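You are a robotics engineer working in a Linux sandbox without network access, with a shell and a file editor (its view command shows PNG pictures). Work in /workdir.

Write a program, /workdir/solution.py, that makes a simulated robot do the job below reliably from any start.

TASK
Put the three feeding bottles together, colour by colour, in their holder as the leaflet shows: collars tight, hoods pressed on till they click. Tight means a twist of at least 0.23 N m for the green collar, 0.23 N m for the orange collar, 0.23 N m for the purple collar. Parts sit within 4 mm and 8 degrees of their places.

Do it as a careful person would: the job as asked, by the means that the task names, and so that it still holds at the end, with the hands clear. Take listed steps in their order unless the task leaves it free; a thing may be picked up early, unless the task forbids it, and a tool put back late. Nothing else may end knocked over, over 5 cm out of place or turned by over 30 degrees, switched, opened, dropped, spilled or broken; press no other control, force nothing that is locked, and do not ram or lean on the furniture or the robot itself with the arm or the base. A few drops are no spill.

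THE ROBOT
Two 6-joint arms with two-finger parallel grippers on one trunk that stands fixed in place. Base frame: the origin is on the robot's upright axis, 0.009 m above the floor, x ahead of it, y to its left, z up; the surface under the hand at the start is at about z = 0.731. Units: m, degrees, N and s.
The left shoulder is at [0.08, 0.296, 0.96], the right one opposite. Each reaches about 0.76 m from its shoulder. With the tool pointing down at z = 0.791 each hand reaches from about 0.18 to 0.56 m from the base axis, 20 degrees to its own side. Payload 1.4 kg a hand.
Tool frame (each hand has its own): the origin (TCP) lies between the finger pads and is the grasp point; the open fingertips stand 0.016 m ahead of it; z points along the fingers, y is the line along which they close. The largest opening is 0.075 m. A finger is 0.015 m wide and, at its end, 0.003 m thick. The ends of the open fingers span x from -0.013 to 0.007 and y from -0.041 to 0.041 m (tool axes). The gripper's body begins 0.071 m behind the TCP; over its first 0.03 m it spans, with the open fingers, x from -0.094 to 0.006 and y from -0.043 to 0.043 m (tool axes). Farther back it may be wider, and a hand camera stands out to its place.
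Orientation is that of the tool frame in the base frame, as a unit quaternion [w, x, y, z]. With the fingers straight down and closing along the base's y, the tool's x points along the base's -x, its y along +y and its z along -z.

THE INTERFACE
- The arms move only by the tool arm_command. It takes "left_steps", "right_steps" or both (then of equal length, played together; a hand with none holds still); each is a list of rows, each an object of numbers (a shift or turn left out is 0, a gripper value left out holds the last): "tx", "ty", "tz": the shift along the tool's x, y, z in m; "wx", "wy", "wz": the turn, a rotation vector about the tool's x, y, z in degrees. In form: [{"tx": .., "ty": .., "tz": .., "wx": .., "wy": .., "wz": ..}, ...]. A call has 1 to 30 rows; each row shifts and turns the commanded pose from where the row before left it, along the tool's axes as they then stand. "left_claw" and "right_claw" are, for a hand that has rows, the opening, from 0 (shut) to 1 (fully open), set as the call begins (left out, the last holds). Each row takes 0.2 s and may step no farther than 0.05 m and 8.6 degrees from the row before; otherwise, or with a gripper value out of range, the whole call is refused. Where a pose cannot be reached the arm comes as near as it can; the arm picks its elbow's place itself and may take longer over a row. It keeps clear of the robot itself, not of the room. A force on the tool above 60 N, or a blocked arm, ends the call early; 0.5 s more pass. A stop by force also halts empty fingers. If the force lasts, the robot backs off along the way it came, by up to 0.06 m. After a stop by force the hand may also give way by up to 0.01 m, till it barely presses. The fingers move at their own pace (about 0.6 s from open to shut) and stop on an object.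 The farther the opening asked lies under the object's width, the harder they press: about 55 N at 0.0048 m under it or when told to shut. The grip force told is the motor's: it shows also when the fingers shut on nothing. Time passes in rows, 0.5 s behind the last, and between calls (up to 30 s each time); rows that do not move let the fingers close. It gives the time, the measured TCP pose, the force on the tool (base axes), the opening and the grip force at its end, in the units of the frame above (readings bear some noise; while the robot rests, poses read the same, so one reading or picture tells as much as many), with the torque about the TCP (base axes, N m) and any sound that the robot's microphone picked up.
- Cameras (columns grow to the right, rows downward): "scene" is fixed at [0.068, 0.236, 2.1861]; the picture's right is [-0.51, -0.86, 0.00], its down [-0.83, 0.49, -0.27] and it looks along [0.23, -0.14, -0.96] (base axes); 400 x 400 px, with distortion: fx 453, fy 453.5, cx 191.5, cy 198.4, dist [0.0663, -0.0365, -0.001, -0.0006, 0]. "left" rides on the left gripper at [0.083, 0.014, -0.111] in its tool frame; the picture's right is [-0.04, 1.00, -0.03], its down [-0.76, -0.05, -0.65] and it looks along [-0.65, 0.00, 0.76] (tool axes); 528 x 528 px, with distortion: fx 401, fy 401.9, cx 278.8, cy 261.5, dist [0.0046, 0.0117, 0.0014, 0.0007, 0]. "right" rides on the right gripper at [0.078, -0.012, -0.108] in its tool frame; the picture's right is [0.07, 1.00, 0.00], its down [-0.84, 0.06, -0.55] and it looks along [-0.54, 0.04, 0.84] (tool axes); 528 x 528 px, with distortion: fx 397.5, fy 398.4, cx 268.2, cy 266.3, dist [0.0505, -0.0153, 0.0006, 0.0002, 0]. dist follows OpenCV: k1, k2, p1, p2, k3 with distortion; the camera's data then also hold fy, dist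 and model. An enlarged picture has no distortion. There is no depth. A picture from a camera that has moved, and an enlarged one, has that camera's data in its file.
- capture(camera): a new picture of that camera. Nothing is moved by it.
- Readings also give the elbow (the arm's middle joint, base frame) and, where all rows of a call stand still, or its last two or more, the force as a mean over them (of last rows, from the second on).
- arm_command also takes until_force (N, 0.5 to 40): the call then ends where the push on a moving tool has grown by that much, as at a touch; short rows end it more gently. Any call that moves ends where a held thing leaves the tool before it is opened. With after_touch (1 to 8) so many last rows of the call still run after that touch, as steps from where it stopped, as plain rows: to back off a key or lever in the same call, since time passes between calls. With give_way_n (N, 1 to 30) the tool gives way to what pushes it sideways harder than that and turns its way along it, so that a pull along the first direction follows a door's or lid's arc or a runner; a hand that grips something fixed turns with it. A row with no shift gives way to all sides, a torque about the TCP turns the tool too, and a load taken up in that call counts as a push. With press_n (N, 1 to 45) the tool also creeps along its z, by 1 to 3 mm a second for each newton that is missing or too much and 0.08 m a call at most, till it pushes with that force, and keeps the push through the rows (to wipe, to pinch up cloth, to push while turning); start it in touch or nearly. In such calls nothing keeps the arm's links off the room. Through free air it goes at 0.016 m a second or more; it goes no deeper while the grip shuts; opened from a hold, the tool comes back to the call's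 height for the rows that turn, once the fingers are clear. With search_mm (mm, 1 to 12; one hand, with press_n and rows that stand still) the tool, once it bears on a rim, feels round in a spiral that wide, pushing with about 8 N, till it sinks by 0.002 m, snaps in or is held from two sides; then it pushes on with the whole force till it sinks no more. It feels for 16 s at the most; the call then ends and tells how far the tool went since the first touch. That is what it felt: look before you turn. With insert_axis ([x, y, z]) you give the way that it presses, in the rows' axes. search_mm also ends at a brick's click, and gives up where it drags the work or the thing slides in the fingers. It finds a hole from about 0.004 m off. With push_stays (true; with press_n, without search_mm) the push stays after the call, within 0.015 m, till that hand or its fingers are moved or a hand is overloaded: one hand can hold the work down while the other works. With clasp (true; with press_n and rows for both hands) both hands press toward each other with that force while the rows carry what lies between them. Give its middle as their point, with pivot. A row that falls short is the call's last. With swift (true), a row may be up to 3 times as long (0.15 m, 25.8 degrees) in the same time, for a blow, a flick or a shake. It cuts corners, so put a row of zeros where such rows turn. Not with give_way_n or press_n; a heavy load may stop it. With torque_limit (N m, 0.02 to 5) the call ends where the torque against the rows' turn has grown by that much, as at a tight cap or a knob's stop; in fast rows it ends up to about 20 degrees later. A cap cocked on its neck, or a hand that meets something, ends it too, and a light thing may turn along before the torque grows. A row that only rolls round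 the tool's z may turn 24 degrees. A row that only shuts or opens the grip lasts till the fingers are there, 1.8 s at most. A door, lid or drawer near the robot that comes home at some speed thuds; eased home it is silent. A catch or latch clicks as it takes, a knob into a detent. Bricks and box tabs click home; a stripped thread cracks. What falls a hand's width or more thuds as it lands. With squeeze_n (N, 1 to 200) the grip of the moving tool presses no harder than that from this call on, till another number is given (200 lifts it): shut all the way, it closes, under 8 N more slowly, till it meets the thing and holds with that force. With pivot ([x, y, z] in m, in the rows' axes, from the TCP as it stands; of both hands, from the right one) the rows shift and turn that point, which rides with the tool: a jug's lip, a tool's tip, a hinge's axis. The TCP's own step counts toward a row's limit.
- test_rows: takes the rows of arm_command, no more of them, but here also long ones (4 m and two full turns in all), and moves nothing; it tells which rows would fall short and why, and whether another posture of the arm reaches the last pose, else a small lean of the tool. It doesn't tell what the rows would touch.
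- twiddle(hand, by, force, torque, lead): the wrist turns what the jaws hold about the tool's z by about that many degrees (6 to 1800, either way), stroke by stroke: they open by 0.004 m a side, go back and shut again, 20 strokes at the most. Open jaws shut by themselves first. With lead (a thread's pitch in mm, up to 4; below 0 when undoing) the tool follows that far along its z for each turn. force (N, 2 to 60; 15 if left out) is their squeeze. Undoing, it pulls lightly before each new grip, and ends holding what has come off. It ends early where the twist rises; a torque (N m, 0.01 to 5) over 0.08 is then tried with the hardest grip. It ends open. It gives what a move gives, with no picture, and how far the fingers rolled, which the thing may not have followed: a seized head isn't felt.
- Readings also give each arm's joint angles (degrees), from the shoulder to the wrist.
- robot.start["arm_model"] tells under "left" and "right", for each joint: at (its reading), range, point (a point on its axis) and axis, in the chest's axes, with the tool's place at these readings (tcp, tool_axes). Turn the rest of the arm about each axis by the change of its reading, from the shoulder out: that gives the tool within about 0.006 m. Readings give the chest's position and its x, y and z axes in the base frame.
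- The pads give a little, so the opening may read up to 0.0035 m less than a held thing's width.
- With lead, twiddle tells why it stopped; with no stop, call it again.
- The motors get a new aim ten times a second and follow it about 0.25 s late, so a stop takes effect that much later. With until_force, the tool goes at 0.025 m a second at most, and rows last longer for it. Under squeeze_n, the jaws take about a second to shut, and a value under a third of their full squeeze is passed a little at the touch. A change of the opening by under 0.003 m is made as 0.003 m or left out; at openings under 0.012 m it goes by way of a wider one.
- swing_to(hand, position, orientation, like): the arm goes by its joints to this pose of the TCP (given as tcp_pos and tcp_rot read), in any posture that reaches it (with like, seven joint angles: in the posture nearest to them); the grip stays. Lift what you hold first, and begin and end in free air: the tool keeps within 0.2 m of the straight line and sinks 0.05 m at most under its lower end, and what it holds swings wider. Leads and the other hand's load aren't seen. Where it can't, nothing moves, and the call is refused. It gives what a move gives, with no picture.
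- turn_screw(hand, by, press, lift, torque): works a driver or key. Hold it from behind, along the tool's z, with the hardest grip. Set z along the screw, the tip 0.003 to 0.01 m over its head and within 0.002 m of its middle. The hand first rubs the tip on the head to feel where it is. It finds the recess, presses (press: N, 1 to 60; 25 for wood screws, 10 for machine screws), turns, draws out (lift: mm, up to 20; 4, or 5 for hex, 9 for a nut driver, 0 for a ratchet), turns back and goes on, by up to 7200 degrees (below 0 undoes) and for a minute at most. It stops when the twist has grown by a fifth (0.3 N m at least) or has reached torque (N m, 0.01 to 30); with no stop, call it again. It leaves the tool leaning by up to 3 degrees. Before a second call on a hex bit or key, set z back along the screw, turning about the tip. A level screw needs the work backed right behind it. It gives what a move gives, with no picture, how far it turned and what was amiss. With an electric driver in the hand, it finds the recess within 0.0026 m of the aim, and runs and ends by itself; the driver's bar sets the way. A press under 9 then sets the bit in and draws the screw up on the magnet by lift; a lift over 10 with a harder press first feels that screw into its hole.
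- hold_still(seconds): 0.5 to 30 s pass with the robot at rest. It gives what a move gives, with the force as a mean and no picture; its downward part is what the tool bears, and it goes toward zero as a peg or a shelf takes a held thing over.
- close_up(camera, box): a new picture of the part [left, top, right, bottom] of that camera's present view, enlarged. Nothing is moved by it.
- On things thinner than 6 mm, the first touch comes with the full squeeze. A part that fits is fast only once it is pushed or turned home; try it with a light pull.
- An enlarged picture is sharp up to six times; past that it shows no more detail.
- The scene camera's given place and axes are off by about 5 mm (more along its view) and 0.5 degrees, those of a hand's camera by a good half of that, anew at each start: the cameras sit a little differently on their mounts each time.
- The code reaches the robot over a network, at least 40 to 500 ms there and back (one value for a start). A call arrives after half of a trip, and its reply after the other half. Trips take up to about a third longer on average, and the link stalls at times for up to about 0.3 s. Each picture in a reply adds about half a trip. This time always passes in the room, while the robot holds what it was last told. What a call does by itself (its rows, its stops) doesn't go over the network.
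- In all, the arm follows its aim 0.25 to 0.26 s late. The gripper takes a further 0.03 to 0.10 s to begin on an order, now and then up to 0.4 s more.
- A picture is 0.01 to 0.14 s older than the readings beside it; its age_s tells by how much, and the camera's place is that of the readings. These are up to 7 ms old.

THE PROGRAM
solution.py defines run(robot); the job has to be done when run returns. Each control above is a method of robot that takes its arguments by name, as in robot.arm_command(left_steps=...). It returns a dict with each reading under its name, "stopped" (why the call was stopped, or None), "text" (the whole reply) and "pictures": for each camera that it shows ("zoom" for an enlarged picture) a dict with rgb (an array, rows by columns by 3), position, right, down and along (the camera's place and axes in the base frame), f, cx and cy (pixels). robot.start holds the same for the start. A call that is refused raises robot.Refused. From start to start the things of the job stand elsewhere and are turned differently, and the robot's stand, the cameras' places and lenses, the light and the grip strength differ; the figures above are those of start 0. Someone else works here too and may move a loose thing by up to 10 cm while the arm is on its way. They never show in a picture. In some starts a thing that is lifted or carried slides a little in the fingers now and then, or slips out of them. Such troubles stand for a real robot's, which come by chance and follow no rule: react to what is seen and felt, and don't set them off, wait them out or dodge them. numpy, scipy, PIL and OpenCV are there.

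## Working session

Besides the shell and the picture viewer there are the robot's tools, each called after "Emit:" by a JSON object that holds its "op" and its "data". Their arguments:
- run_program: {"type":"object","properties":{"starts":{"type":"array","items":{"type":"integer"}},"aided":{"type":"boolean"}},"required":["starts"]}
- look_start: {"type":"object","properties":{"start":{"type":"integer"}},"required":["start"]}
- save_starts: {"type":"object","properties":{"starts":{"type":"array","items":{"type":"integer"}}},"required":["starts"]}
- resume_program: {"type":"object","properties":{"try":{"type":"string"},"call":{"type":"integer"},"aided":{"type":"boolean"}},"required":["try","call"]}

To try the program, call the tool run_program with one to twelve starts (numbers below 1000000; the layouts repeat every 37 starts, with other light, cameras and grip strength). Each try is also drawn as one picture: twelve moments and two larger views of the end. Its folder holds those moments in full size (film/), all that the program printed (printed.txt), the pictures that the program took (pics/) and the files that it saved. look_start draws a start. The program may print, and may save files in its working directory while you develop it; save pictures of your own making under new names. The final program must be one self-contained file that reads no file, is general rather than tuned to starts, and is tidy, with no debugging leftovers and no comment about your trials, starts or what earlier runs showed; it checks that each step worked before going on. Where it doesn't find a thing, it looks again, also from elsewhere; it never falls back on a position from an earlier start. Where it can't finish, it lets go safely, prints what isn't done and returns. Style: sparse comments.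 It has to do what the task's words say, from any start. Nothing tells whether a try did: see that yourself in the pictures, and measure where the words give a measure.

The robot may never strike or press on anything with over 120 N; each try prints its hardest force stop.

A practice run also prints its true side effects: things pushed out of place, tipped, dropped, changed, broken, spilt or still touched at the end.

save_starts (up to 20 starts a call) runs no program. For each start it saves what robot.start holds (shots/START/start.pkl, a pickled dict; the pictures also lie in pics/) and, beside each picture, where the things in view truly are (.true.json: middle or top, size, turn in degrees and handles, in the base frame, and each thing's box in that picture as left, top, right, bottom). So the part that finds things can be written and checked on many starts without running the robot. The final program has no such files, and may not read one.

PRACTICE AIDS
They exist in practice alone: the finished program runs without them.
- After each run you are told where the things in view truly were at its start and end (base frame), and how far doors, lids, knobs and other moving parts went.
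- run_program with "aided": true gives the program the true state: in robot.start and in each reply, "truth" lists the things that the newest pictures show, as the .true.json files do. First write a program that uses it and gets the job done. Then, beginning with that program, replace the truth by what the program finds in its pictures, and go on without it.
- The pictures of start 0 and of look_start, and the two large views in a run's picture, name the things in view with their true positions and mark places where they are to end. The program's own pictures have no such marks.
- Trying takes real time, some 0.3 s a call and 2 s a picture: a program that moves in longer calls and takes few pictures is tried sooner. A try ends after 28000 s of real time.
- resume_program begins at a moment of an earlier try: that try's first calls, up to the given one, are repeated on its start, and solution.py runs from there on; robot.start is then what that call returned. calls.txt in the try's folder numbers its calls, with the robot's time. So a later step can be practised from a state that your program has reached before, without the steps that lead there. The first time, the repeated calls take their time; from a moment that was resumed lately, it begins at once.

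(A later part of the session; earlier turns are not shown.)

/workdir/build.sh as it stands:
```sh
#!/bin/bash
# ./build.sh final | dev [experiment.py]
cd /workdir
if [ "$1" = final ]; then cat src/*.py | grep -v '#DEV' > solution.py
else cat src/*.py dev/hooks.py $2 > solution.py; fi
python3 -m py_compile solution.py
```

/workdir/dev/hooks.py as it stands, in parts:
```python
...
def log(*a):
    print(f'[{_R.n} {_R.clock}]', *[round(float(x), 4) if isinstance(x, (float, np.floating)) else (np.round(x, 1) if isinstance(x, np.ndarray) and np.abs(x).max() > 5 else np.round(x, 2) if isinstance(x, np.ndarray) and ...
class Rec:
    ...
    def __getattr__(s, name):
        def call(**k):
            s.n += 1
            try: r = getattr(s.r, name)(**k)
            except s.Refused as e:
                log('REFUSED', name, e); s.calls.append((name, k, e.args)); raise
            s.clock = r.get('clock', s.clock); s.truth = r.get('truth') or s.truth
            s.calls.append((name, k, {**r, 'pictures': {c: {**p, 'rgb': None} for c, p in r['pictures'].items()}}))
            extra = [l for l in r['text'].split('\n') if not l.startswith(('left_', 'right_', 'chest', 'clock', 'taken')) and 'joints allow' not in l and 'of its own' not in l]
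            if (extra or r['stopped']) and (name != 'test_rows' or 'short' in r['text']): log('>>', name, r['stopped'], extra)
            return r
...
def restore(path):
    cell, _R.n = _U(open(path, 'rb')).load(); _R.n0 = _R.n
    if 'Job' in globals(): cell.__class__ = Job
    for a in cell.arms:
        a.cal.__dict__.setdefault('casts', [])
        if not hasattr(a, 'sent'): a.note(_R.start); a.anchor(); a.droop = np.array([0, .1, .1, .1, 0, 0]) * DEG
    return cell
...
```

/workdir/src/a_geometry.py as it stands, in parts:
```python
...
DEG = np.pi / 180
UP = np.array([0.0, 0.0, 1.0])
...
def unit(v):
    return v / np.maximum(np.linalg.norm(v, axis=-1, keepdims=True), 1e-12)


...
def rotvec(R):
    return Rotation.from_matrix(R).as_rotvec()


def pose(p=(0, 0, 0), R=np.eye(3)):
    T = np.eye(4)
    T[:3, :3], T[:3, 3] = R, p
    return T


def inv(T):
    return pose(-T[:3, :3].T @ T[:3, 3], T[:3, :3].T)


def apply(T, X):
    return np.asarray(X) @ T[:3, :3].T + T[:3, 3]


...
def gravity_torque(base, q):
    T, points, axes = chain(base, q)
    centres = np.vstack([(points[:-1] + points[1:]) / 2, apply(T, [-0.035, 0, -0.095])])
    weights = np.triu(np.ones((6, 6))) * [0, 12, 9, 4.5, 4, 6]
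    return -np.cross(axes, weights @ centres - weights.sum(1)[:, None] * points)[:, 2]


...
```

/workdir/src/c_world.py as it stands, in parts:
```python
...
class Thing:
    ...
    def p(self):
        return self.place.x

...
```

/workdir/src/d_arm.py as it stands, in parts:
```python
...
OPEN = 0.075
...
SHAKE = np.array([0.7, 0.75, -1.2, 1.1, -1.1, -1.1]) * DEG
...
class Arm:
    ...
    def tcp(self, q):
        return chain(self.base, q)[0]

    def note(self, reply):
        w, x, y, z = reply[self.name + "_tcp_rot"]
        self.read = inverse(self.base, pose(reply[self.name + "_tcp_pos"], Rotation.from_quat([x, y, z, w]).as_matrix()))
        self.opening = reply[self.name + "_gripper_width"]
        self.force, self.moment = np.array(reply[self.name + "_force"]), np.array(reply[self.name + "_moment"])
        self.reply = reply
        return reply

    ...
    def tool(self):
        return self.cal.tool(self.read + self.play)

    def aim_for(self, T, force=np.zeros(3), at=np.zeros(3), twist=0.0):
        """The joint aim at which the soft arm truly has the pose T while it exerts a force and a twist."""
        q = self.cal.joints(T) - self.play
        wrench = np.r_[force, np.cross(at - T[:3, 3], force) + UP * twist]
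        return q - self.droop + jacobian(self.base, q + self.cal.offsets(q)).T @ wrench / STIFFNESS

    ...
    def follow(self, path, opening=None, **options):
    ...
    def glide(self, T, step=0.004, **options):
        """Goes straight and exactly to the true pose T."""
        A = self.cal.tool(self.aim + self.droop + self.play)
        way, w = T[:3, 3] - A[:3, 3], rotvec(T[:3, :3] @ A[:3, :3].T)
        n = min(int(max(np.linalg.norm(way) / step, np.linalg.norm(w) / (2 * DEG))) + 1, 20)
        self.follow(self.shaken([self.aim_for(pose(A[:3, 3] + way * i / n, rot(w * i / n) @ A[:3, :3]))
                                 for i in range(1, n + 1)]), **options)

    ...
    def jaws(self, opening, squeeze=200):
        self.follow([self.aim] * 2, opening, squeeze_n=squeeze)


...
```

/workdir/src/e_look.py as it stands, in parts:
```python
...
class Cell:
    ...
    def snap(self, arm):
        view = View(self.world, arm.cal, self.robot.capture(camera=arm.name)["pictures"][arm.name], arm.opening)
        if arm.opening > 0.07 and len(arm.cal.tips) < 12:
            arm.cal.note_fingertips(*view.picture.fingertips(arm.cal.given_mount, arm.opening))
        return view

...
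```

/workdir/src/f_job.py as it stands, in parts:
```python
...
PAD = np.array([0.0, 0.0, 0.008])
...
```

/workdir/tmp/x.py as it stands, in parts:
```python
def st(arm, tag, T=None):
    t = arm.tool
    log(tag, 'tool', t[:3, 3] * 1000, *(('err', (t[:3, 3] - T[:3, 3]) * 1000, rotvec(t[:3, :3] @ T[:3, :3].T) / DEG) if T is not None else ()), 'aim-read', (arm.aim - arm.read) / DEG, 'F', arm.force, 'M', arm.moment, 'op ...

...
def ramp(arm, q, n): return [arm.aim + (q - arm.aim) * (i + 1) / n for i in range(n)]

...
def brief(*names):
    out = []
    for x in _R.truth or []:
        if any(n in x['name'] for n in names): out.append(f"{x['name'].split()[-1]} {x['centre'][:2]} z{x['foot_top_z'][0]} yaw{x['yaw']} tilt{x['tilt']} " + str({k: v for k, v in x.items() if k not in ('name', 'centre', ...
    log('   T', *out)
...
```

View /workdir/start0/pics/000_scene.png

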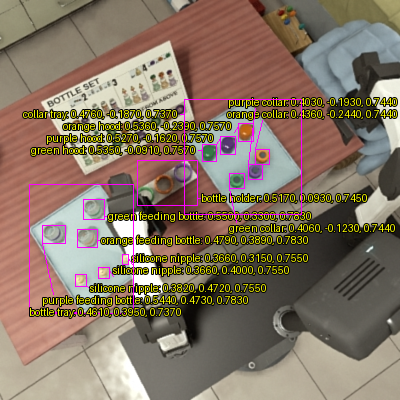

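```bash
cd /workdir && cat dev/lay.py; cat shots/0/pics/*scene*.true.json | head -c 1500; ls shots/0/pics
```

```text
import json,numpy as np
for s in range(37):
    T={x['name']:x for f in ('scene','left','right') for x in json.load(open(f'/workdir/shots/{s}/pics/000_{f}.true.json'))['things']}
    if 'bottle holder' not in T: print(s,'-'); continue
    x=T['bottle holder']; a=np.radians(x['yaw']); c=np.array(x['centre'][:2])
    R=[c+k*.078*x['size'][0]/.232*np.array([np.cos(a),np.sin(a)]) for k in (-1,0,1)]
    L=np.array([np.linalg.norm(r-[.06,.3]) for r in R]); Rr=np.array([np.linalg.norm(r-[.06,-.3]) for r in R])
    print(s,c,int(x['yaw']),'Lmax %.2f Rmax %.2f nearer max %.2f'%(L.max(),Rr.max(),np.minimum(L,Rr).max()),[k for k in T if not any(w in k for w in('bottle','nipple','collar','hood'))])
{"time_s": 0.0, "things": [{"name": "bottle holder", "centre": [0.517, 0.093, 0.745], "size": [0.223, 0.073, 0.029], "yaw": -88.0, "tilt": 0, "foot_top_z": [0.731, 0.76], "box": [137, 160, 197, 205]}, {"name": "green feeding bottle", "centre": [0.55, 0.33, 0.783], "size": [0.048, 0.048, 0.096], "yaw": -170.0, "tilt": 0, "foot_top_z": [0.735, 0.831], "box": [83, 199, 104, 219]}, {"name": "silicone nipple", "centre": [0.382, 0.472, 0.755], "size": [0.036, 0.036, 0.04], "yaw": 176.0, "tilt": 0, "foot_top_z": [0.735, 0.775], "box": [75, 274, 86, 286]}, {"name": "orange feeding bottle", "centre": [0.479, 0.389, 0.783], "size": [0.048, 0.048, 0.096], "yaw": -61.0, "tilt": 0, "foot_top_z": [0.735, 0.831], "box": [77, 229, 97, 247]}, {"name": "silicone nipple", "centre": [0.366, 0.4, 0.755], "size": [0.036, 0.036, 0.04], "yaw": -50.0, "tilt": 0, "foot_top_z": [0.735, 0.775], "box": [98, 267, 109, 278]}, {"name": "purple feeding bottle", "centre": [0.544, 0.473, 0.783], "size": [0.048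, 0.048, 0.096], "yaw": -148.0, "tilt": 0, "foot_top_z": [0.735, 0.831], "box": [42, 225, 65, 243]}, {"name": "silicone nipple", "centre": [0.366, 0.315, 0.755], "size": [0.036, 0.036, 0.04], "yaw": -128.0, "tilt": 0, "foot_top_z": [0.735, 0.775], "box": [122, 254, 128, 264]}, {"name": "green collar", "centre": [0.406, -0.123, 0.744], "size": [0.047, 0.047, 0.019], "yaw": -13.0, "tilt": 0, "foot_top_z": [0.735, 0.754], "box": [229, 173, 244, 188]}, {"name": "green hood", "centre": [0.535, -0.091, 0.757], 000_left.json
000_left.png
000_left.true.json
000_right.json
000_right.png
000_right.true.json
000_scene.json
000_scene.png
000_scene.true.json
```

```bash
cd /workdir && cat > dev/laypic.py <<'E'
import json,numpy as np,cv2
tiles=[]
for s in range(37):
    L=[x for f in ('scene','left','right') for x in json.load(open(f'/workdir/shots/{s}/pics/000_{f}.true.json'))['things']]
    im=np.full((190,330,3),255,np.uint8)
    P=lambda p:(int(165-p[1]*230),int(190-p[0]*230))
    for b in (0.3,-0.3):
        for r,c in((0.55,(200,200,200)),(0.66,(230,200,200))): cv2.circle(im,P((0.06,b)),int(r*230),c,1)
    for x in L:
        n=x['name'];c=np.array(x['centre'][:2])
        if 'tray' in n or 'holder' in n or not any(w in n for w in('bottle','nipple','collar','hood')):
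            a=np.radians(x['yaw']);u=np.array([np.cos(a),np.sin(a)]);v=np.array([-u[1],u[0]])
            cv2.polylines(im,[np.array([P(c+i*u*x['size'][0]/2+j*v*x['size'][1]/2) for i,j in((1,1),(1,-1),(-1,-1),(-1,1))])],True,(0,0,200) if 'holder' in n else (0,0,0),1)
        else: cv2.circle(im,P(c),5,{'bottle':(200,0,0),'nipple':(0,200,200),'collar':(0,150,0),'hood':(200,0,200)}[n.split()[-1]],-1)
    cv2.putText(im,str(s),(5,20),0,0.6,(0,0,0),2); im[0]=0; im[:,0]=0; tiles.append(im)
    if s<3: print({x['name']:x['size'] for x in L if 'tray' in x['name']})
tiles+= [tiles[0]*0]*3
cv2.imwrite('/workdir/tmp/lay.png',np.vstack([np.hstack(tiles[i:i+5]) for i in range(0,40,5)]))
E
python3 dev/laypic.py; python3 dev/lay.py
```

```text
{'bottle tray': [0.268, 0.33, 0.013], 'collar tray': [0.268, 0.33, 0.013]}
{'collar tray': [0.256, 0.334, 0.012], 'bottle tray': [0.256, 0.334, 0.012]}
{'collar tray': [0.289, 0.318, 0.013], 'bottle tray': [0.289, 0.318, 0.013]}
0 [0.517 0.093] -88 Lmax 0.54 Rmax 0.65 nearer max 0.54 []
1 [ 0.496 -0.2  ] -110 Lmax 0.71 Rmax 0.50 nearer max 0.50 []
2 [0.544 0.084] -97 Lmax 0.56 Rmax 0.68 nearer max 0.56 []
3 [ 0.552 -0.021] -86 Lmax 0.64 Rmax 0.61 nearer max 0.57 []
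4 [0.49  0.083] -85 Lmax 0.53 Rmax 0.63 nearer max 0.53 []
5 [ 0.407 -0.147] -103 Lmax 0.62 Rmax 0.43 nearer max 0.43 []
6 [ 0.549 -0.091] -100 Lmax 0.67 Rmax 0.58 nearer max 0.58 []
7 [ 0.452 -0.059] -98 Lmax 0.58 Rmax 0.51 nearer max 0.49 []
8 [0.486 0.075] -88 Lmax 0.52 Rmax 0.62 nearer max 0.52 []
9 [0.433 0.047] -87 Lmax 0.50 Rmax 0.56 nearer max 0.47 []
10 [0.441 0.036] -100 Lmax 0.50 Rmax 0.58 nearer max 0.46 []
11 [0.454 0.209] -77 Lmax 0.44 Rmax 0.69 nearer max 0.44 []
12 [0.424 0.044] -78 Lmax 0.51 Rmax 0.55 nearer max 0.46 []
13 [0.431 0.141] -86 Lmax 0.45 Rmax 0.64 nearer max 0.45 []
14 [0.443 0.114] -72 Lmax 0.49 Rmax 0.61 nearer max 0.49 []
15 [0.546 0.063] -81 Lmax 0.59 Rmax 0.64 nearer max 0.58 []
16 [0.529 0.096] -95 Lmax 0.54 Rmax 0.67 nearer max 0.54 []
17 [0.542 0.084] -76 Lmax 0.58 Rmax 0.65 nearer max 0.58 []
18 [ 0.572 -0.184] -111 Lmax 0.74 Rmax 0.57 nearer max 0.57 []
19 [ 0.594 -0.107] -93 Lmax 0.72 Rmax 0.61 nearer max 0.61 []
20 [0.525 0.218] -74 Lmax 0.51 Rmax 0.74 nearer max 0.51 []
21 [ 0.479 -0.123] -103 Lmax 0.64 Rmax 0.50 nearer max 0.50 []
22 [ 0.469 -0.152] -101 Lmax 0.66 Rmax 0.48 nearer max 0.48 []
23 [ 0.41  -0.075] -131 Lmax 0.53 Rmax 0.49 nearer max 0.49 []
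24 [ 0.479 -0.076] -82 Lmax 0.62 Rmax 0.51 nearer max 0.51 []
25 [ 0.566 -0.116] -93 Lmax 0.70 Rmax 0.57 nearer max 0.57 []
26 [ 0.437 -0.045] -101 Lmax 0.56 Rmax 0.52 nearer max 0.47 []
27 [0.452 0.095] -90 Lmax 0.48 Rmax 0.61 nearer max 0.48 []
28 [0.392 0.164] -71 Lmax 0.41 Rmax 0.62 nearer max 0.41 []
29 [ 0.458 -0.007] -83 Lmax 0.56 Rmax 0.54 nearer max 0.49 []
30 [ 0.441 -0.132] -89 Lmax 0.64 Rmax 0.45 nearer max 0.45 []
31 [ 0.55  -0.095] -104 Lmax 0.66 Rmax 0.58 nearer max 0.58 []
32 [0.483 0.161] -72 Lmax 0.50 Rmax 0.67 nearer max 0.50 []
33 [0.515 0.023] -82 Lmax 0.58 Rmax 0.60 nearer max 0.53 []
34 [0.487 0.044] -76 Lmax 0.55 Rmax 0.58 nearer max 0.52 []
35 [0.556 0.003] -100 Lmax 0.61 Rmax 0.63 nearer max 0.58 []
36 [0.423 0.018] -92 Lmax 0.51 Rmax 0.54 nearer max 0.46 []Traceback (most recent call last):
  File "/workdir/dev/laypic.py", line 14, in <module>
    else: cv2.circle(im,P(c),5,{'bottle':(200,0,0),'nipple':(0,200,200),'collar':(0,150,0),'hood':(200,0,200)}[n.split()[-1]],-1)
                               ~~~~~~~~~~~~~~~~~~~~~~~~~~~~~~~~~~~~~~~~~~~~~~~~~~~~~~~~~~~~~~~~~~~~~~~~~~~~~~~^^^^^^^^^^^^^^^
KeyError: 'leaflet'
```

View /workdir/tmp/lay.png

```text
The path /workdir/tmp/lay.png does not exist. Please provide a valid path.
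```

```bash
cd /workdir && sed -i "s/if 'tray' in n or/if 'tray' in n or 'leaflet' in n or/" dev/laypic.py && python3 dev/laypic.py
```

```text
{'bottle tray': [0.268, 0.33, 0.013], 'collar tray': [0.268, 0.33, 0.013]}
{'collar tray': [0.256, 0.334, 0.012], 'bottle tray': [0.256, 0.334, 0.012]}
{'collar tray': [0.289, 0.318, 0.013], 'bottle tray': [0.289, 0.318, 0.013]}
```

View /workdir/tmp/lay.png

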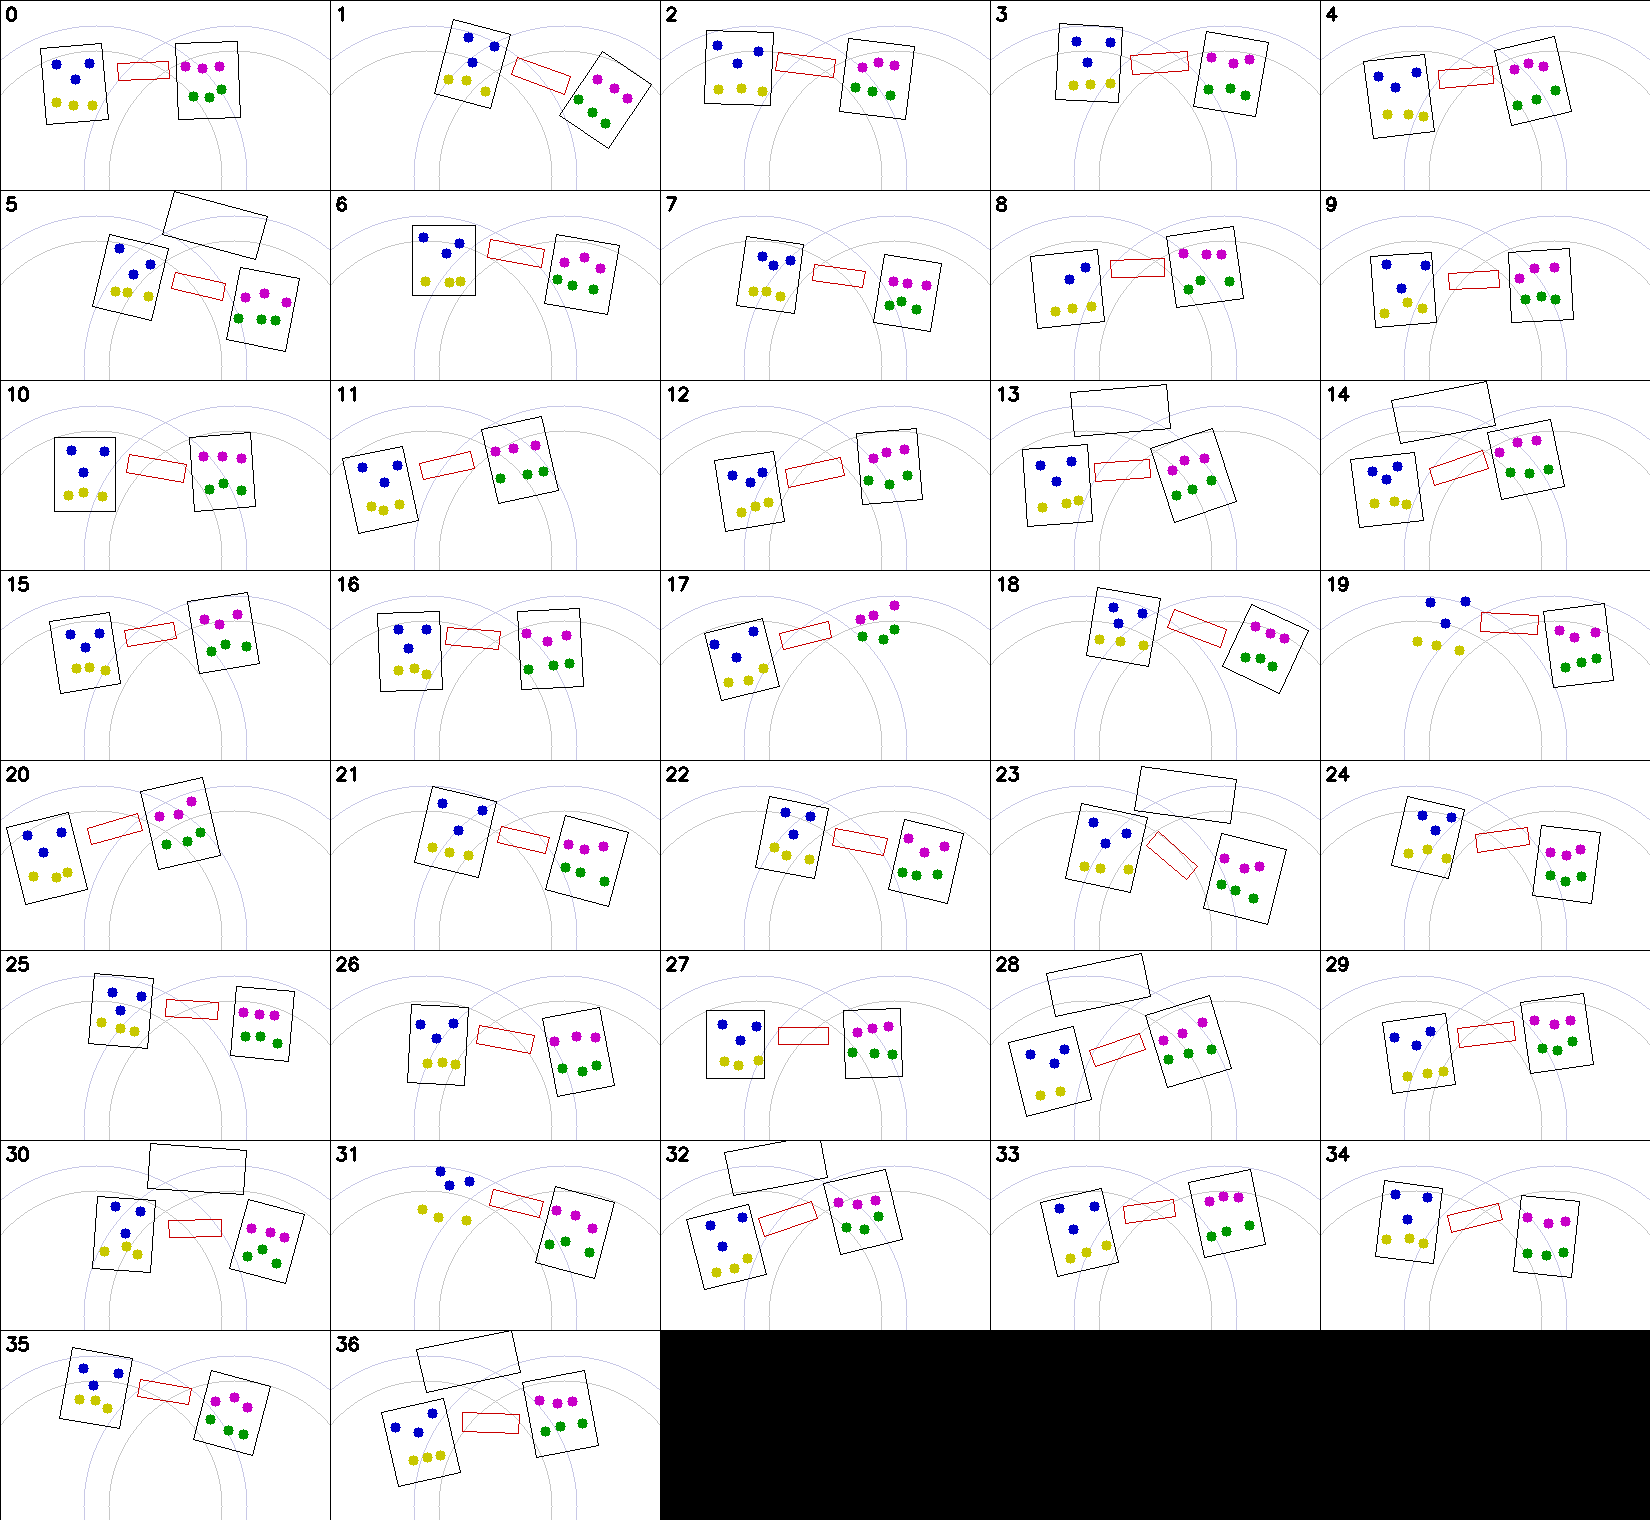

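```bash
cd /workdir && ls runs/018_start12 && ./L 018_start12 | grep -v settle | cut -c1-230 | tail -42
```

```text
calls.pkl
calls.txt
ck_357_hood.pkl
ck_378_gcol.pkl
film
film.png
held_326.png
held_332.png
held_338.png
held_342.png
held_345.png
held_349.png
held_366.png
held_372.png
held_378.png
log.txt
pics
printed.txt
solution.py
[349 753.5] held purple hood 0.52 0.6339 shift [1.35 -0.86 -3.65] turn [-1.69 -2.82 0.06]
[349 753.5] T collar [0.441, -0.037] z0.844 yaw152.0 tilt0 hood [0.441, -0.038] z0.859 yaw-125.0 tilt0 
[351 759.2] rest tool [443.9 -47.9 897.9] err [1.12 -0.9 -1.28] [-0.152 -0.489 -0.011] aim-read [0.02 0.16 -1.22 1.22 0.41 -0.14] F [1. 0.2 -1.6] M [-0.01 -0.08 0.02] open 51.9 53.0
[352 762.6] lift tool [444.1 -48.3 904.9] err [1.4 -1.3 5.8] [-0.213 -0.256 -0.146] aim-read [0.1 -0.1 -0.98 1.02 0.35 -0.08] F [-0.9 -0.2 -1.4] M [0.02 -0.09 -0.01] open 51.9 53.5
[353 762.6] T bottle [0.44, -0.037] z0.761 yaw-111.0 tilt1 collar [0.441, -0.038] z0.855 yaw152.0 tilt1 hood [0.441, -0.039] z0.87 yaw-126.0 tilt1 
[357 772.2] T bottle [0.44, -0.036] z0.75 yaw-111.0 tilt0 collar [0.44, -0.036] z0.844 yaw152.0 tilt0 hood [0.44, -0.036] z0.86 yaw-125.0 tilt0 
[357 772.2] CHECKPOINT hood
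[357 772.2] cost 0.4513 [10.5 16.7 149.1 -16.8 -18.8 -30.]
[359 778.4] hover tool [366.5 -281.5 820.4] err [0.2 3.9 6.2] [0.31 0.76 1.12] aim-read [-0.37 0.85 0.87 -2.41 -0.74 -0.54] F [0.2 0.5 0.8] M [-0.03 0.08 0.02] open 74.8 0.1
[362 786.5] down tool [366. -285.2 784.4] err [-0.08 0.145 -0.002] [-0.095 0.204 0.136] aim-read [-0. -0.1 -0.26 0.01 -0.04 -0.2] F [0.1 0.8 0.] M [0. 0.02 -0.03] open 74.8 0.0
[363 790.3] down tool [365.2 -285.6 764.4] err [-0.869 -0.218 0.043] [-0.087 -0.08 -0.084] aim-read [-0.02 0.09 -0.68 0.46 0.11 0.] F [0.3 0. -0.2] M [-0.01 -0.01 -0.02] open 74.8 0.2
[364 792.3] shut tool [365.2 -285.5 764.3] err [-0.871 -0.118 -0.043] [-0.063 0.026 -0.092] aim-read [-0.02 0.05 -0.58 0.29 0.07 0.03] F [-1.9 0.3 -0.4] M [-0.03 0.01 0.] open 51.0 55.3
[365 796.7] up tool [365.9 -284.9 823.9] err [-0.134 0.475 -0.443] [-0.072 0.216 0.029] aim-read [-0.09 -0.25 -0.26 0.08 0.02 -0.01] F [0.2 -0.1 -0.6] M [0.02 -0.02 -0.02] open 51.0 55.2
[366 796.7] held green collar 0.7311 0.75 shift [-0.016 -0.45 0.129] turn [0.06 0.018 -0.042]
[366 796.7] truth {green collar, [0.372, -0.282, 0.816], yaw: 0.0, tilt: 0, foot_top_z: [0.805, 0.827]}
[366 796.7] cost 0.0 [51. 40.7 77.9 23.2 2.4 1.]
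[372 814.2] held green collar 0.571 0.75 shift [0.09 -0.011 -0.098] turn [0.071 0.055 -0.05]
[372 814.2] truth {green collar, [0.407, 0.127, 0.925], yaw: 78.0, tilt: 0, foot_top_z: [0.914, 0.936]}
[375 827.1] down 0.0275 tool [409.1 113.4 893.6] err [-1.1 -1.4 25.3] [-0.091 -0.033 -0.084] aim-read [-0. -0.04 -0.89 0.44 0.11 -0.06] F [0.2 -0.3 -0.7] M [-0.03 0. -0.03] open 51.0 55.2
[376 832.8] down 0 tool [410.2 115.2 873.3] err [-0.1 0.4 5.] [0.226 -0.295 -0.242] aim-read [-0.04 0.21 0.2 -0.48 0.23 0.11] F [-1.3 -1.7 0.1] M [0.01 0. -0.01] open 51.0 54.8
[377 836.4] push tool [408.1 113.8 866.9] err [-2.09 -0.96 -1.35] [-0.087 0.199 -0.029] aim-read [-0.05 1.77 0.67 2.92 -0.13 0.07] F [-1. -0.3 4.3] M [-0.02 0.03 0.] open 51.0 55.1
[378 836.4] held green collar 0.4897 0.75 shift [-0.073 -0.048 0.238] turn [-0.043 0.036 0.03]
[378 836.4] truth {green collar, [0.407, 0.126, 0.861], yaw: 77.0, tilt: 0, foot_top_z: [0.85, 0.872]}
[378 836.4] truth {purple collar, [0.44, -0.036, 0.855], yaw: 152.0, tilt: 0, foot_top_z: [0.844, 0.866]}
[378 836.4] T collar [0.407, 0.126] z0.85 yaw77.0 tilt0 
[378 836.4] CHECKPOINT gcol
[379 839.3] f15 tool [407.3 112.5 864.9] err [-2.97 -2.33 -3.38] [-0.377 0.476 0.301] aim-read [0. 5.4 2.9 8.5 -0.6 -0.2] F [-0.7 -0.1 12.1] M [-0.04 -0.03 0.02] open 51.0 54.9
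[380 841.3] f30 tool [403.1 110.4 853.6] err [-7.1 -4.4 -14.7] [-1.74 1.63 0.68] aim-read [-0.2 9.8 6.7 16.3 -1. -0.3] F [0. 0.4 25.7] M [0.03 -0.12 0.01] open 51.0 55.1
[381 843.9] >> arm_command stopped in row 6 (right hand): the arm was blocked; the commanded pose is now the measured one [stops so far: 1, stopped in row 6 (right hand): the arm was blocked; the commanded pose is now the measured
[382 844.9] >> swing_to None [stops so far: 1]
[382 844.9] Traceback (most recent call last):
 File "solution.py", line 1072, in run
 try: (experiment if experiment in globals() else _run)(_R)
 ~~~~~~~~~~~~~~~~~~~~~~~~~~~~~~~~~~~~~~~~~~~~~~~~~~~^^^^
 File "solution.py", line 1178, in experiment
 arm.follow(ramp(arm, arm.aim_for(T, -UP * f, c), 6)); st(arm, ff{f}, T)
 ~~~~~~~~~~^^^^^^^^^^^^^^^^^^^^^^^^^^^^^^^^^^^^^^^^^^
 File "solution.py", line 706, in follow
 raise Trouble(f"the {self.name} arm was stopped ({reply[stopped] or out of reach})")
<run_path>.Trouble: the right arm was stopped (stopped in row 6 (right hand): the arm was blocked; the commanded pose is now the measured one)

[382 844.9] cpu 4.5402
```

```bash
cd /workdir && cat dev/x1.py > tmp/x.py; cat >> tmp/x.py <<'E'
def experiment(robot):
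    cell = restore('/workdir/runs/018_start12/ck_378_gcol.pkl'); w = cell.world; arm = cell.right; s = w.scale
    T = arm.tool.copy(); c = apply(T, PAD)
    out = unit((c - arm.base) * [1, 1, 0])
    def gap():
        A, B = arm.tcp(arm.aim), arm.tcp(arm.read)
        log('   gap', np.linalg.norm(A[:3, 3] - B[:3, 3]), np.linalg.norm(rotvec(A[:3, :3].T @ B[:3, :3])) / DEG)
    for slope in (0.18, 0.1):
        try:
            for f in (15, 30, 38, 44, 48, 52, 56, 60):
                q = arm.aim_for(T, f * (slope * out - UP), c)
                arm.follow(ramp(arm, q, 5)); st(arm, f's{slope} f{f}', T); gap()
                if f in (30, 48): cell.snap(arm); brief('green feed', 'green coll', 'holder')
            arm.follow(ramp(arm, arm.aim_for(T, -UP * 3, c), 12))
        except Trouble as e:
            A, B = arm.tcp(q), arm.tcp(arm.read)
            log('   stop gap', np.linalg.norm(A[:3, 3] - B[:3, 3]), np.linalg.norm(rotvec(A[:3, :3].T @ B[:3, :3])) / DEG, (q - arm.read) / DEG)
        arm.glide(T); st(arm, 'back', T); cell.snap(arm); brief('green feed', 'green coll', 'holder')
    arm.jaws(OPEN)
    # creeping in free air
    for k, d in enumerate(([0, 0, .05], [0, 0, .03], [.002, .001, .035], [0, 0, .05], [-.003, .002, .03])):
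        G = pose(d) @ T
        arm.glide(G); st(arm, 'glide', G)
        for _ in range(3):
            e = arm.aim_for(G) + arm.droop - arm.read
            base = arm.aim + e
            size = SHAKE + np.eye(6)[1] * abs(gravity_torque(arm.base, base)[1]) * 0.09 * DEG
            arm.follow([base + size * a * (-1) ** i for i, a in enumerate((2, 2.2, 2, 1.7, 1.4, 0))]); st(arm, '  fix', G)
E
./build.sh dev tmp/x.py
```

```text
(no output)
```

Emit:
{"op": "resume_program", "data": {"try": "018_start12", "call": 378, "aided": true}}

```text
start 12: the program ran to its end; ended at 916 s after 37 calls; force stops 0; side effects: the hand isn't clear of feed collar green; picture: runs/020_start12/film.png
truly, at the start (base frame, m): bottle holder middle [0.424, 0.044, 0.758], turned -78.0 degrees; green feeding bottle middle [0.379, 0.325, 0.799], turned -20.0 degrees; silicone nipple middle [0.251, 0.362, 0.768], turned -174.0 degrees; orange feeding bottle middle [0.425, 0.27, 0.799], turned -177.0 degrees; silicone nipple middle [0.277, 0.304, 0.768], turned -50.0 degrees; purple feeding bottle middle [0.411, 0.402, 0.799], turned 100.0 degrees; silicone nipple middle [0.293, 0.244, 0.768], turned 34.0 degrees; green collar middle [0.372, -0.281, 0.756], turned 0.0 degrees; green hood middle [0.513, -0.268, 0.77], turned -101.0 degrees; orange collar middle [0.413, -0.357, 0.756], turned -156.0 degrees; orange hood middle [0.484, -0.21, 0.77], turned 122.0 degrees; purple collar middle [0.391, -0.19, 0.756], turned 71.0 degrees; purple hood middle [0.525, -0.347, 0.77], turned 175.0 degrees; bottle tray middle [0.343, 0.328, 0.748], turned -81.0 degrees; collar tray middle [0.451, -0.28, 0.748], turned -85.0 degrees
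truly, at the end (base frame, m): bottle holder middle [0.424, 0.045, 0.758], turned -79.0 degrees; green feeding bottle middle [0.407, 0.127, 0.804], turned -56.0 degrees; silicone nipple middle [0.406, 0.126, 0.875], turned 98.0 degrees; orange feeding bottle middle [0.425, 0.27, 0.799], turned -177.0 degrees; silicone nipple middle [0.277, 0.304, 0.768], turned -50.0 degrees; purple feeding bottle middle [0.44, -0.036, 0.804], turned -111.0 degrees; green collar middle [0.407, 0.127, 0.861], turned 77.0 degrees; green hood middle [0.513, -0.268, 0.77], turned -101.0 degrees; orange collar middle [0.413, -0.357, 0.756], turned -156.0 degrees; orange hood middle [0.484, -0.21, 0.77], turned 122.0 degrees; purple hood middle [0.44, -0.036, 0.884], turned -125.0 degrees; bottle tray middle [0.343, 0.328, 0.748], turned -81.0 degrees; bottle set leaflet middle [0.695, 0.065, 0.875], turned -84.0 degrees; collar tray middle [0.451, -0.28, 0.748], turned -85.0 degrees
```

```bash
cd /workdir; ./L 020_start12 | cut -c1-220
```

```text
[379 838.8] s0.18 f15 tool [408.3 114.2 866.4] err [-1.31 0.27 -2.71] [-0.249 0.2 0.212] aim-read [-0.1 4.75 3.13 4.86 -0.41 -0.09] F [-0.5 -0.7 10.5] M [-0.16 0.09 0.] open 51.0 54.9
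[379 838.8] gap 0.0814 12.7523
[380 840.6] s0.18 f30 tool [405. 111.1 854.5] err [-4.6 -2.9 -14.6] [-1.49 1.28 0.39] aim-read [-0.2 9. 5.9 9.7 -0.9 -0.1] F [-2.4 -2.5 24.7] M [-0.08 -0.02 -0.04] open 51.0 55.1
[380 840.6] gap 0.1512 24.5995
[381 840.6] T holder [0.424, 0.045] z0.742 yaw-79.0 tilt0 bottle [0.407, 0.127] z0.75 yaw-56.0 tilt0 collar [0.408, 0.127] z0.85 yaw77.0 tilt0 
[382 843.0] s0.18 f38 tool [403.7 111.5 852.3] err [-5.9 -2.4 -16.8] [-1.58 1.36 0.5] aim-read [-0.3 11.8 7.3 12.6 -1. -0.] F [-2.7 -2.9 31.2] M [-0.05 -0.07 -0.01] open 51.0 55.2
[382 843.0] gap 0.1908 31.6857
[383 845.3] >> arm_command stopped in row 5 (right hand): the arm was blocked; the commanded pose is now the measured one [stops so far: 1, stopped in row 5 (right hand): the arm was blocked; the commanded pose is now th
[384 846.3] >> swing_to None [stops so far: 1]
[384 846.3] stop gap 0.2385 40.2348 [-0.1 15.8 8. 16.4 -0.8 0.1]
[385 849.6] >> arm_command None [stops so far: 1]
[385 849.6] back tool [411.5 114.9 870.1] err [1.93 0.96 0.95] [0.491 -0.489 -0.131] aim-read [0.11 -0.19 -0.22 0.66 0.07 -0.08] F [-1. -0.3 -0.4] M [0. -0.05 0.02] open 51.0 55.4
[386 849.6] T holder [0.424, 0.045] z0.742 yaw-79.0 tilt0 bottle [0.408, 0.127] z0.75 yaw-56.0 tilt0 collar [0.408, 0.127] z0.85 yaw77.0 tilt0 
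[387 851.9] >> arm_command None [stops so far: 1]
[387 851.9] s0.1 f15 tool [409. 114.2 865.9] err [-0.6 0.26 -3.24] [-0.105 -0.013 0.137] aim-read [-0.1 4.9 3.1 7. -0.3 -0.1] F [0.5 0.5 13.4] M [0.07 -0.07 0.01] open 51.0 54.5
[387 851.9] gap 0.0892 14.9393
[388 853.7] >> arm_command None [stops so far: 1]
[388 853.7] s0.1 f30 tool [404.1 111.4 854.2] err [-5.4 -2.6 -15.] [-1.29 1.1 0.44] aim-read [-0.3 9.5 5.8 13.5 -0.8 -0.1] F [-0.6 -0.3 24.] M [0.09 -0.17 0.02] open 51.0 54.4
[388 853.7] gap 0.1652 28.7657
[389 853.7] T holder [0.424, 0.045] z0.742 yaw-79.0 tilt0 bottle [0.408, 0.127] z0.75 yaw-56.0 tilt0 collar [0.408, 0.127] z0.85 yaw77.0 tilt0 
[390 856.1] >> arm_command None [stops so far: 1]
[390 856.1] s0.1 f38 tool [402.8 111.4 851.6] err [-6.8 -2.5 -17.5] [-1.5 1.36 0.68] aim-read [-0.4 12.1 7.5 17. -1.1 -0.1] F [-1.4 -0.5 30.1] M [0.11 -0.18 0.01] open 51.0 54.6
[390 856.1] gap 0.2068 36.682
[391 858.4] >> arm_command stopped in row 5 (right hand): the arm was blocked; the commanded pose is now the measured one [stops so far: 2, stopped in row 5 (right hand): the arm was blocked; the commanded pose is now th
[392 859.5] >> swing_to None [stops so far: 2]
[392 859.5] stop gap 0.2559 45.7634 [-0.1 15.9 9. 20.8 -0.6 0.2]
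[393 862.9] >> arm_command None [stops so far: 2]
[393 862.9] back tool [410.3 115. 869.8] err [0.67 1.06 0.71] [0.53 -0.748 0.088] aim-read [-0.05 0.11 -0.87 1.21 0.18 -0.23] F [-0.6 -0.2 0.7] M [0.01 -0.03 -0.04] open 51.0 54.9
[394 862.9] T holder [0.424, 0.045] z0.742 yaw-79.0 tilt0 bottle [0.407, 0.127] z0.75 yaw-56.0 tilt0 collar [0.407, 0.127] z0.85 yaw77.0 tilt0 
[395 864.8] >> arm_command None [stops so far: 2]
[396 870.3] >> arm_command None [stops so far: 2]
[396 870.3] glide tool [409.1 112.8 917.6] err [-0.5 -1.13 -1.55] [0.052 0.109 -0.081] aim-read [0.1 -0.1 -0.65 0.27 -0.11 -0.03] F [-0.3 -0.1 -0.3] M [0. -0.01 0.02] open 75.0 0.1
[397 872.3] >> arm_command None [stops so far: 2]
[397 872.3] fix tool [408.9 113.6 919.] err [-0.693 -0.322 -0.071] [-0.155 -0.147 0.094] aim-read [0.01 0.05 -0.89 0.37 0.06 -0.15] F [-0.7 0.3 0.5] M [-0.04 0.01 0.] open 75.0 0.1
[398 874.4] >> arm_command None [stops so far: 2]
[398 874.4] fix tool [409.3 113.7 919.5] err [-0.3 -0.209 0.348] [-0.134 0.046 -0.286] aim-read [-0.06 0.02 -0.7 0.1 0.3 0.11] F [-1.9 -1.1 0.2] M [0.02 -0.03 0.] open 75.0 0.0
[399 876.4] >> arm_command None [stops so far: 2]
[399 876.4] fix tool [409.7 114.6 918.5] err [0.122 0.68 -0.605] [0.03 0.066 0.067] aim-read [-0.07 -0.17 -0.52 0.12 0.2 0.1] F [-1.5 0. -0.4] M [0.01 -0.01 0.01] open 75.0 0.1
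[400 880.4] >> arm_command None [stops so far: 2]
[400 880.4] glide tool [407.9 113. 898.2] err [-1.65 -0.92 -0.92] [-0.181 0.133 -0.273] aim-read [-0.08 -0.13 -0.36 -0.18 0.21 0.2] F [-0.2 0.2 2.2] M [-0.04 -0.02 -0.04] open 75.0 0.0
[401 882.5] >> arm_command None [stops so far: 2]
[401 882.5] fix tool [409.5 113.3 896.4] err [-0.05 -0.66 -2.74] [-0.117 0.033 0.087] aim-read [-0.05 -0.22 -0.79 0.26 0.18 0.08] F [-1.2 -0.4 0.1] M [0.04 0.02 0.02] open 75.0 0.0
[402 884.5] >> arm_command None [stops so far: 2]
[402 884.5] fix tool [411.3 114. 900.9] err [1.67 0.05 1.79] [0.26 -0.062 -0.029] aim-read [0.14 -0.21 -0.5 0.23 -0.01 0.01] F [-0.8 -2.2 -1.1] M [0.05 -0.02 0.] open 75.0 0.0
[403 886.6] >> arm_command None [stops so far: 2]
[403 886.6] fix tool [409.3 115.7 900.9] err [-0.24 1.72 1.76] [-0.017 -0.206 0.11] aim-read [-0.05 -0.32 0.06 -0.06 0.17 -0.01] F [-0.6 -1.6 -1.4] M [0. -0.02 -0.02] open 75.0 0.1
[404 889.8] >> arm_command None [stops so far: 2]
[404 889.8] glide tool [411.1 114.7 901.8] err [-0.53 -0.28 -2.32] [-0.394 0.178 -0.092] aim-read [-0.04 -0.65 0.26 -0.47 0.16 -0.04] F [1.6 0.4 -1.5] M [-0.01 -0.02 0.] open 75.0 0.1
[405 891.9] >> arm_command None [stops so far: 2]
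[405 891.9] fix tool [410.7 113.4 901.6] err [-0.86 -1.57 -2.5] [-0.29 0.231 -0.063] aim-read [-0.02 -0.65 -0.17 -0.39 0.18 -0.02] F [-0.3 0.7 -0.5] M [-0.02 -0.01 -0.03] open 75.0 0.2
[406 893.9] >> arm_command None [stops so far: 2]
[406 893.9] fix tool [411.2 114.7 903.5] err [-0.352 -0.209 -0.627] [0.223 -0.075 0.069] aim-read [-0. -0.38 -0.84 0.27 0.07 -0.04] F [-0.2 0.3 0.3] M [0.04 0.01 0.01] open 75.0 0.0
[407 895.9] >> arm_command None [stops so far: 2]
[407 895.9] fix tool [413.8 117.9 911.4] err [2.2 2.9 7.3] [0.677 -0.623 -0.129] aim-read [-0.04 -0.22 0.19 0.04 0.21 0.09] F [0.6 -1.2 -0.5] M [0.02 0.02 -0.01] open 75.0 0.1
[408 899.4] >> arm_command None [stops so far: 2]
[408 899.4] glide tool [408.7 113. 913.] err [-0.9 -0.9 -6.1] [-0.372 0.309 0.048] aim-read [0.02 -0.61 -0.64 0.33 -0.05 -0.14] F [1.4 -0.5 -0.6] M [0. -0.03 0.01] open 75.0 0.1
[409 901.4] >> arm_command None [stops so far: 2]
[409 901.4] fix tool [409.8 114.3 919.4] err [0.216 0.395 0.293] [0.074 -0.131 -0.235] aim-read [-0.04 -0.59 -0.66 0.5 0.16 0.07] F [-0.1 -1.2 -0.1] M [-0.02 0. -0.02] open 75.0 0.1
[410 903.4] >> arm_command None [stops so far: 2]
[410 903.4] fix tool [409.9 115.3 924.3] err [0.4 1.4 5.2] [0.12 -0.133 0.04] aim-read [-0.1 -0.64 0.52 -0.43 0.2 0.08] F [0.1 -0.8 0.3] M [-0.03 -0.01 0.] open 75.0 0.1
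[411 905.5] >> arm_command None [stops so far: 2]
[411 905.5] fix tool [408.6 113.4 918.4] err [-0.995 -0.532 -0.72] [-0.294 0.219 -0.063] aim-read [-0.17 -0.74 0.68 -0.82 0.28 0.17] F [0.8 0.1 -0.3] M [-0.03 -0.02 0.01] open 75.0 0.2
[412 909.5] >> arm_command None [stops so far: 2]
[412 909.5] glide tool [404.8 114.9 898.5] err [-1.75 -1.01 -0.62] [-0.064 0.012 -0.109] aim-read [-0.07 0.05 -0.66 0.11 0.12 0.05] F [-0.4 -0.1 0.2] M [0. 0. -0.02] open 75.0 0.1
[413 911.5] >> arm_command None [stops so far: 2]
[413 911.5] fix tool [408. 118.4 903.1] err [1.43 2.48 4.02] [0.364 -0.294 -0.153] aim-read [-0.14 -0.07 0.28 -0.21 0.25 0.24] F [-0.3 -0.9 -0.2] M [-0.02 0. 0.] open 75.0 0.1
[414 913.6] >> arm_command None [stops so far: 2]
[414 913.6] fix tool [405.4 115.6 895.7] err [-1.21 -0.37 -3.39] [-0.305 0.279 0.226] aim-read [-0.19 -0.32 0.09 -0.15 0.12 0.11] F [1.4 1.5 -0.3] M [0.03 0.01 -0.03] open 75.0 0.1
[415 915.6] >> arm_command None [stops so far: 2]
[415 915.6] fix tool [406.4 113.3 895.3] err [-0.19 -2.68 -3.79] [-0.39 0.397 -0.036] aim-read [-0. -0.44 -0.37 -0.1 -0.02 0.] F [-0.3 -0.2 -0.7] M [0.01 -0.03 -0.02] open 75.0 0.1
[415 915.6] cpu 0.3533
```

```bash
cd /workdir && sed -i "s/'clock', 'taken'))/'clock', 'taken', 'stops so far'))/" dev/hooks.py && cat dev/x1.py > tmp/x.py; cat >> tmp/x.py <<'E'
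def experiment(robot):
    cell = restore('/workdir/runs/018_start12/ck_378_gcol.pkl'); w = cell.world; arm = cell.right; s = w.scale
    T = arm.tool.copy(); c = apply(T, PAD)
    out = unit((c - arm.base) * [1, 1, 0])
    def gap():
        A, B = arm.tcp(arm.aim), arm.tcp(arm.read)
        log('   gap', np.linalg.norm(A[:3, 3] - B[:3, 3]), np.linalg.norm(rotvec(A[:3, :3].T @ B[:3, :3])) / DEG)
    Q = lambda f, slope=0.15: arm.aim_for(T, f * (slope * out - UP), c)
    try:
        for f in (15, 30, 38, 39, 40, 41, 42, 43, 44):
            arm.follow(ramp(arm, Q(f), 5 if f < 39 else 1) + [Q(f)] * 8); st(arm, f'f{f}', T); gap()
    except Trouble: pass
    arm.glide(T)
    arm.follow(ramp(arm, Q(36), 12)); st(arm, 'f36', T); gap()
    D = inv(arm.tcp(Q(36))) @ arm.tcp(Q(50))
    for n in (40, 45):
        r = arm.note(robot.arm_command(right_steps=[{'tx': 0}] * 15, press_n=n, insert_axis=unit(D[:3, 3]).round(3).tolist())); st(arm, f'press {n}', T)
        if r['stopped']: break
    cell.snap(arm); brief('green feed', 'green coll', 'holder')
    r = arm.note(robot.hold_still(seconds=1)); st(arm, 'after', T)
E
./build.sh dev tmp/x.py
```

```text
(no output)
```

Emit:
{"op": "resume_program", "data": {"try": "018_start12", "call": 378, "aided": true}}

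```text
start 12: the program ran to its end; ended at 880 s after 14 calls; force stops 0; side effects: feed collar green is still touched; picture: runs/021_start12/film.png
truly, at the start (base frame, m): bottle holder middle [0.424, 0.044, 0.758], turned -78.0 degrees; green feeding bottle middle [0.379, 0.325, 0.799], turned -20.0 degrees; silicone nipple middle [0.251, 0.362, 0.768], turned -174.0 degrees; orange feeding bottle middle [0.425, 0.27, 0.799], turned -177.0 degrees; silicone nipple middle [0.277, 0.304, 0.768], turned -50.0 degrees; purple feeding bottle middle [0.411, 0.402, 0.799], turned 100.0 degrees; silicone nipple middle [0.293, 0.244, 0.768], turned 34.0 degrees; green collar middle [0.372, -0.281, 0.756], turned 0.0 degrees; green hood middle [0.513, -0.268, 0.77], turned -101.0 degrees; orange collar middle [0.413, -0.357, 0.756], turned -156.0 degrees; orange hood middle [0.484, -0.21, 0.77], turned 122.0 degrees; purple collar middle [0.391, -0.19, 0.756], turned 71.0 degrees; purple hood middle [0.525, -0.347, 0.77], turned 175.0 degrees; bottle tray middle [0.343, 0.328, 0.748], turned -81.0 degrees; collar tray middle [0.451, -0.28, 0.748], turned -85.0 degrees
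truly, at the end (base frame, m): bottle holder middle [0.423, 0.045, 0.758], turned -78.0 degrees; green feeding bottle middle [0.405, 0.126, 0.804], turned -56.0 degrees; silicone nipple middle [0.405, 0.125, 0.875], turned 98.0 degrees; orange feeding bottle middle [0.425, 0.27, 0.799], turned -177.0 degrees; silicone nipple middle [0.277, 0.304, 0.768], turned -50.0 degrees; purple feeding bottle middle [0.439, -0.037, 0.804], turned -110.0 degrees; green collar middle [0.405, 0.126, 0.861], turned 76.0 degrees; green hood middle [0.513, -0.268, 0.77], turned -101.0 degrees; orange collar middle [0.413, -0.357, 0.756], turned -156.0 degrees; orange hood middle [0.484, -0.21, 0.77], turned 122.0 degrees; bottle tray middle [0.343, 0.328, 0.748], turned -81.0 degrees; bottle set leaflet middle [0.695, 0.065, 0.875], turned -84.0 degrees; collar tray middle [0.451, -0.28, 0.748], turned -85.0 degrees
```

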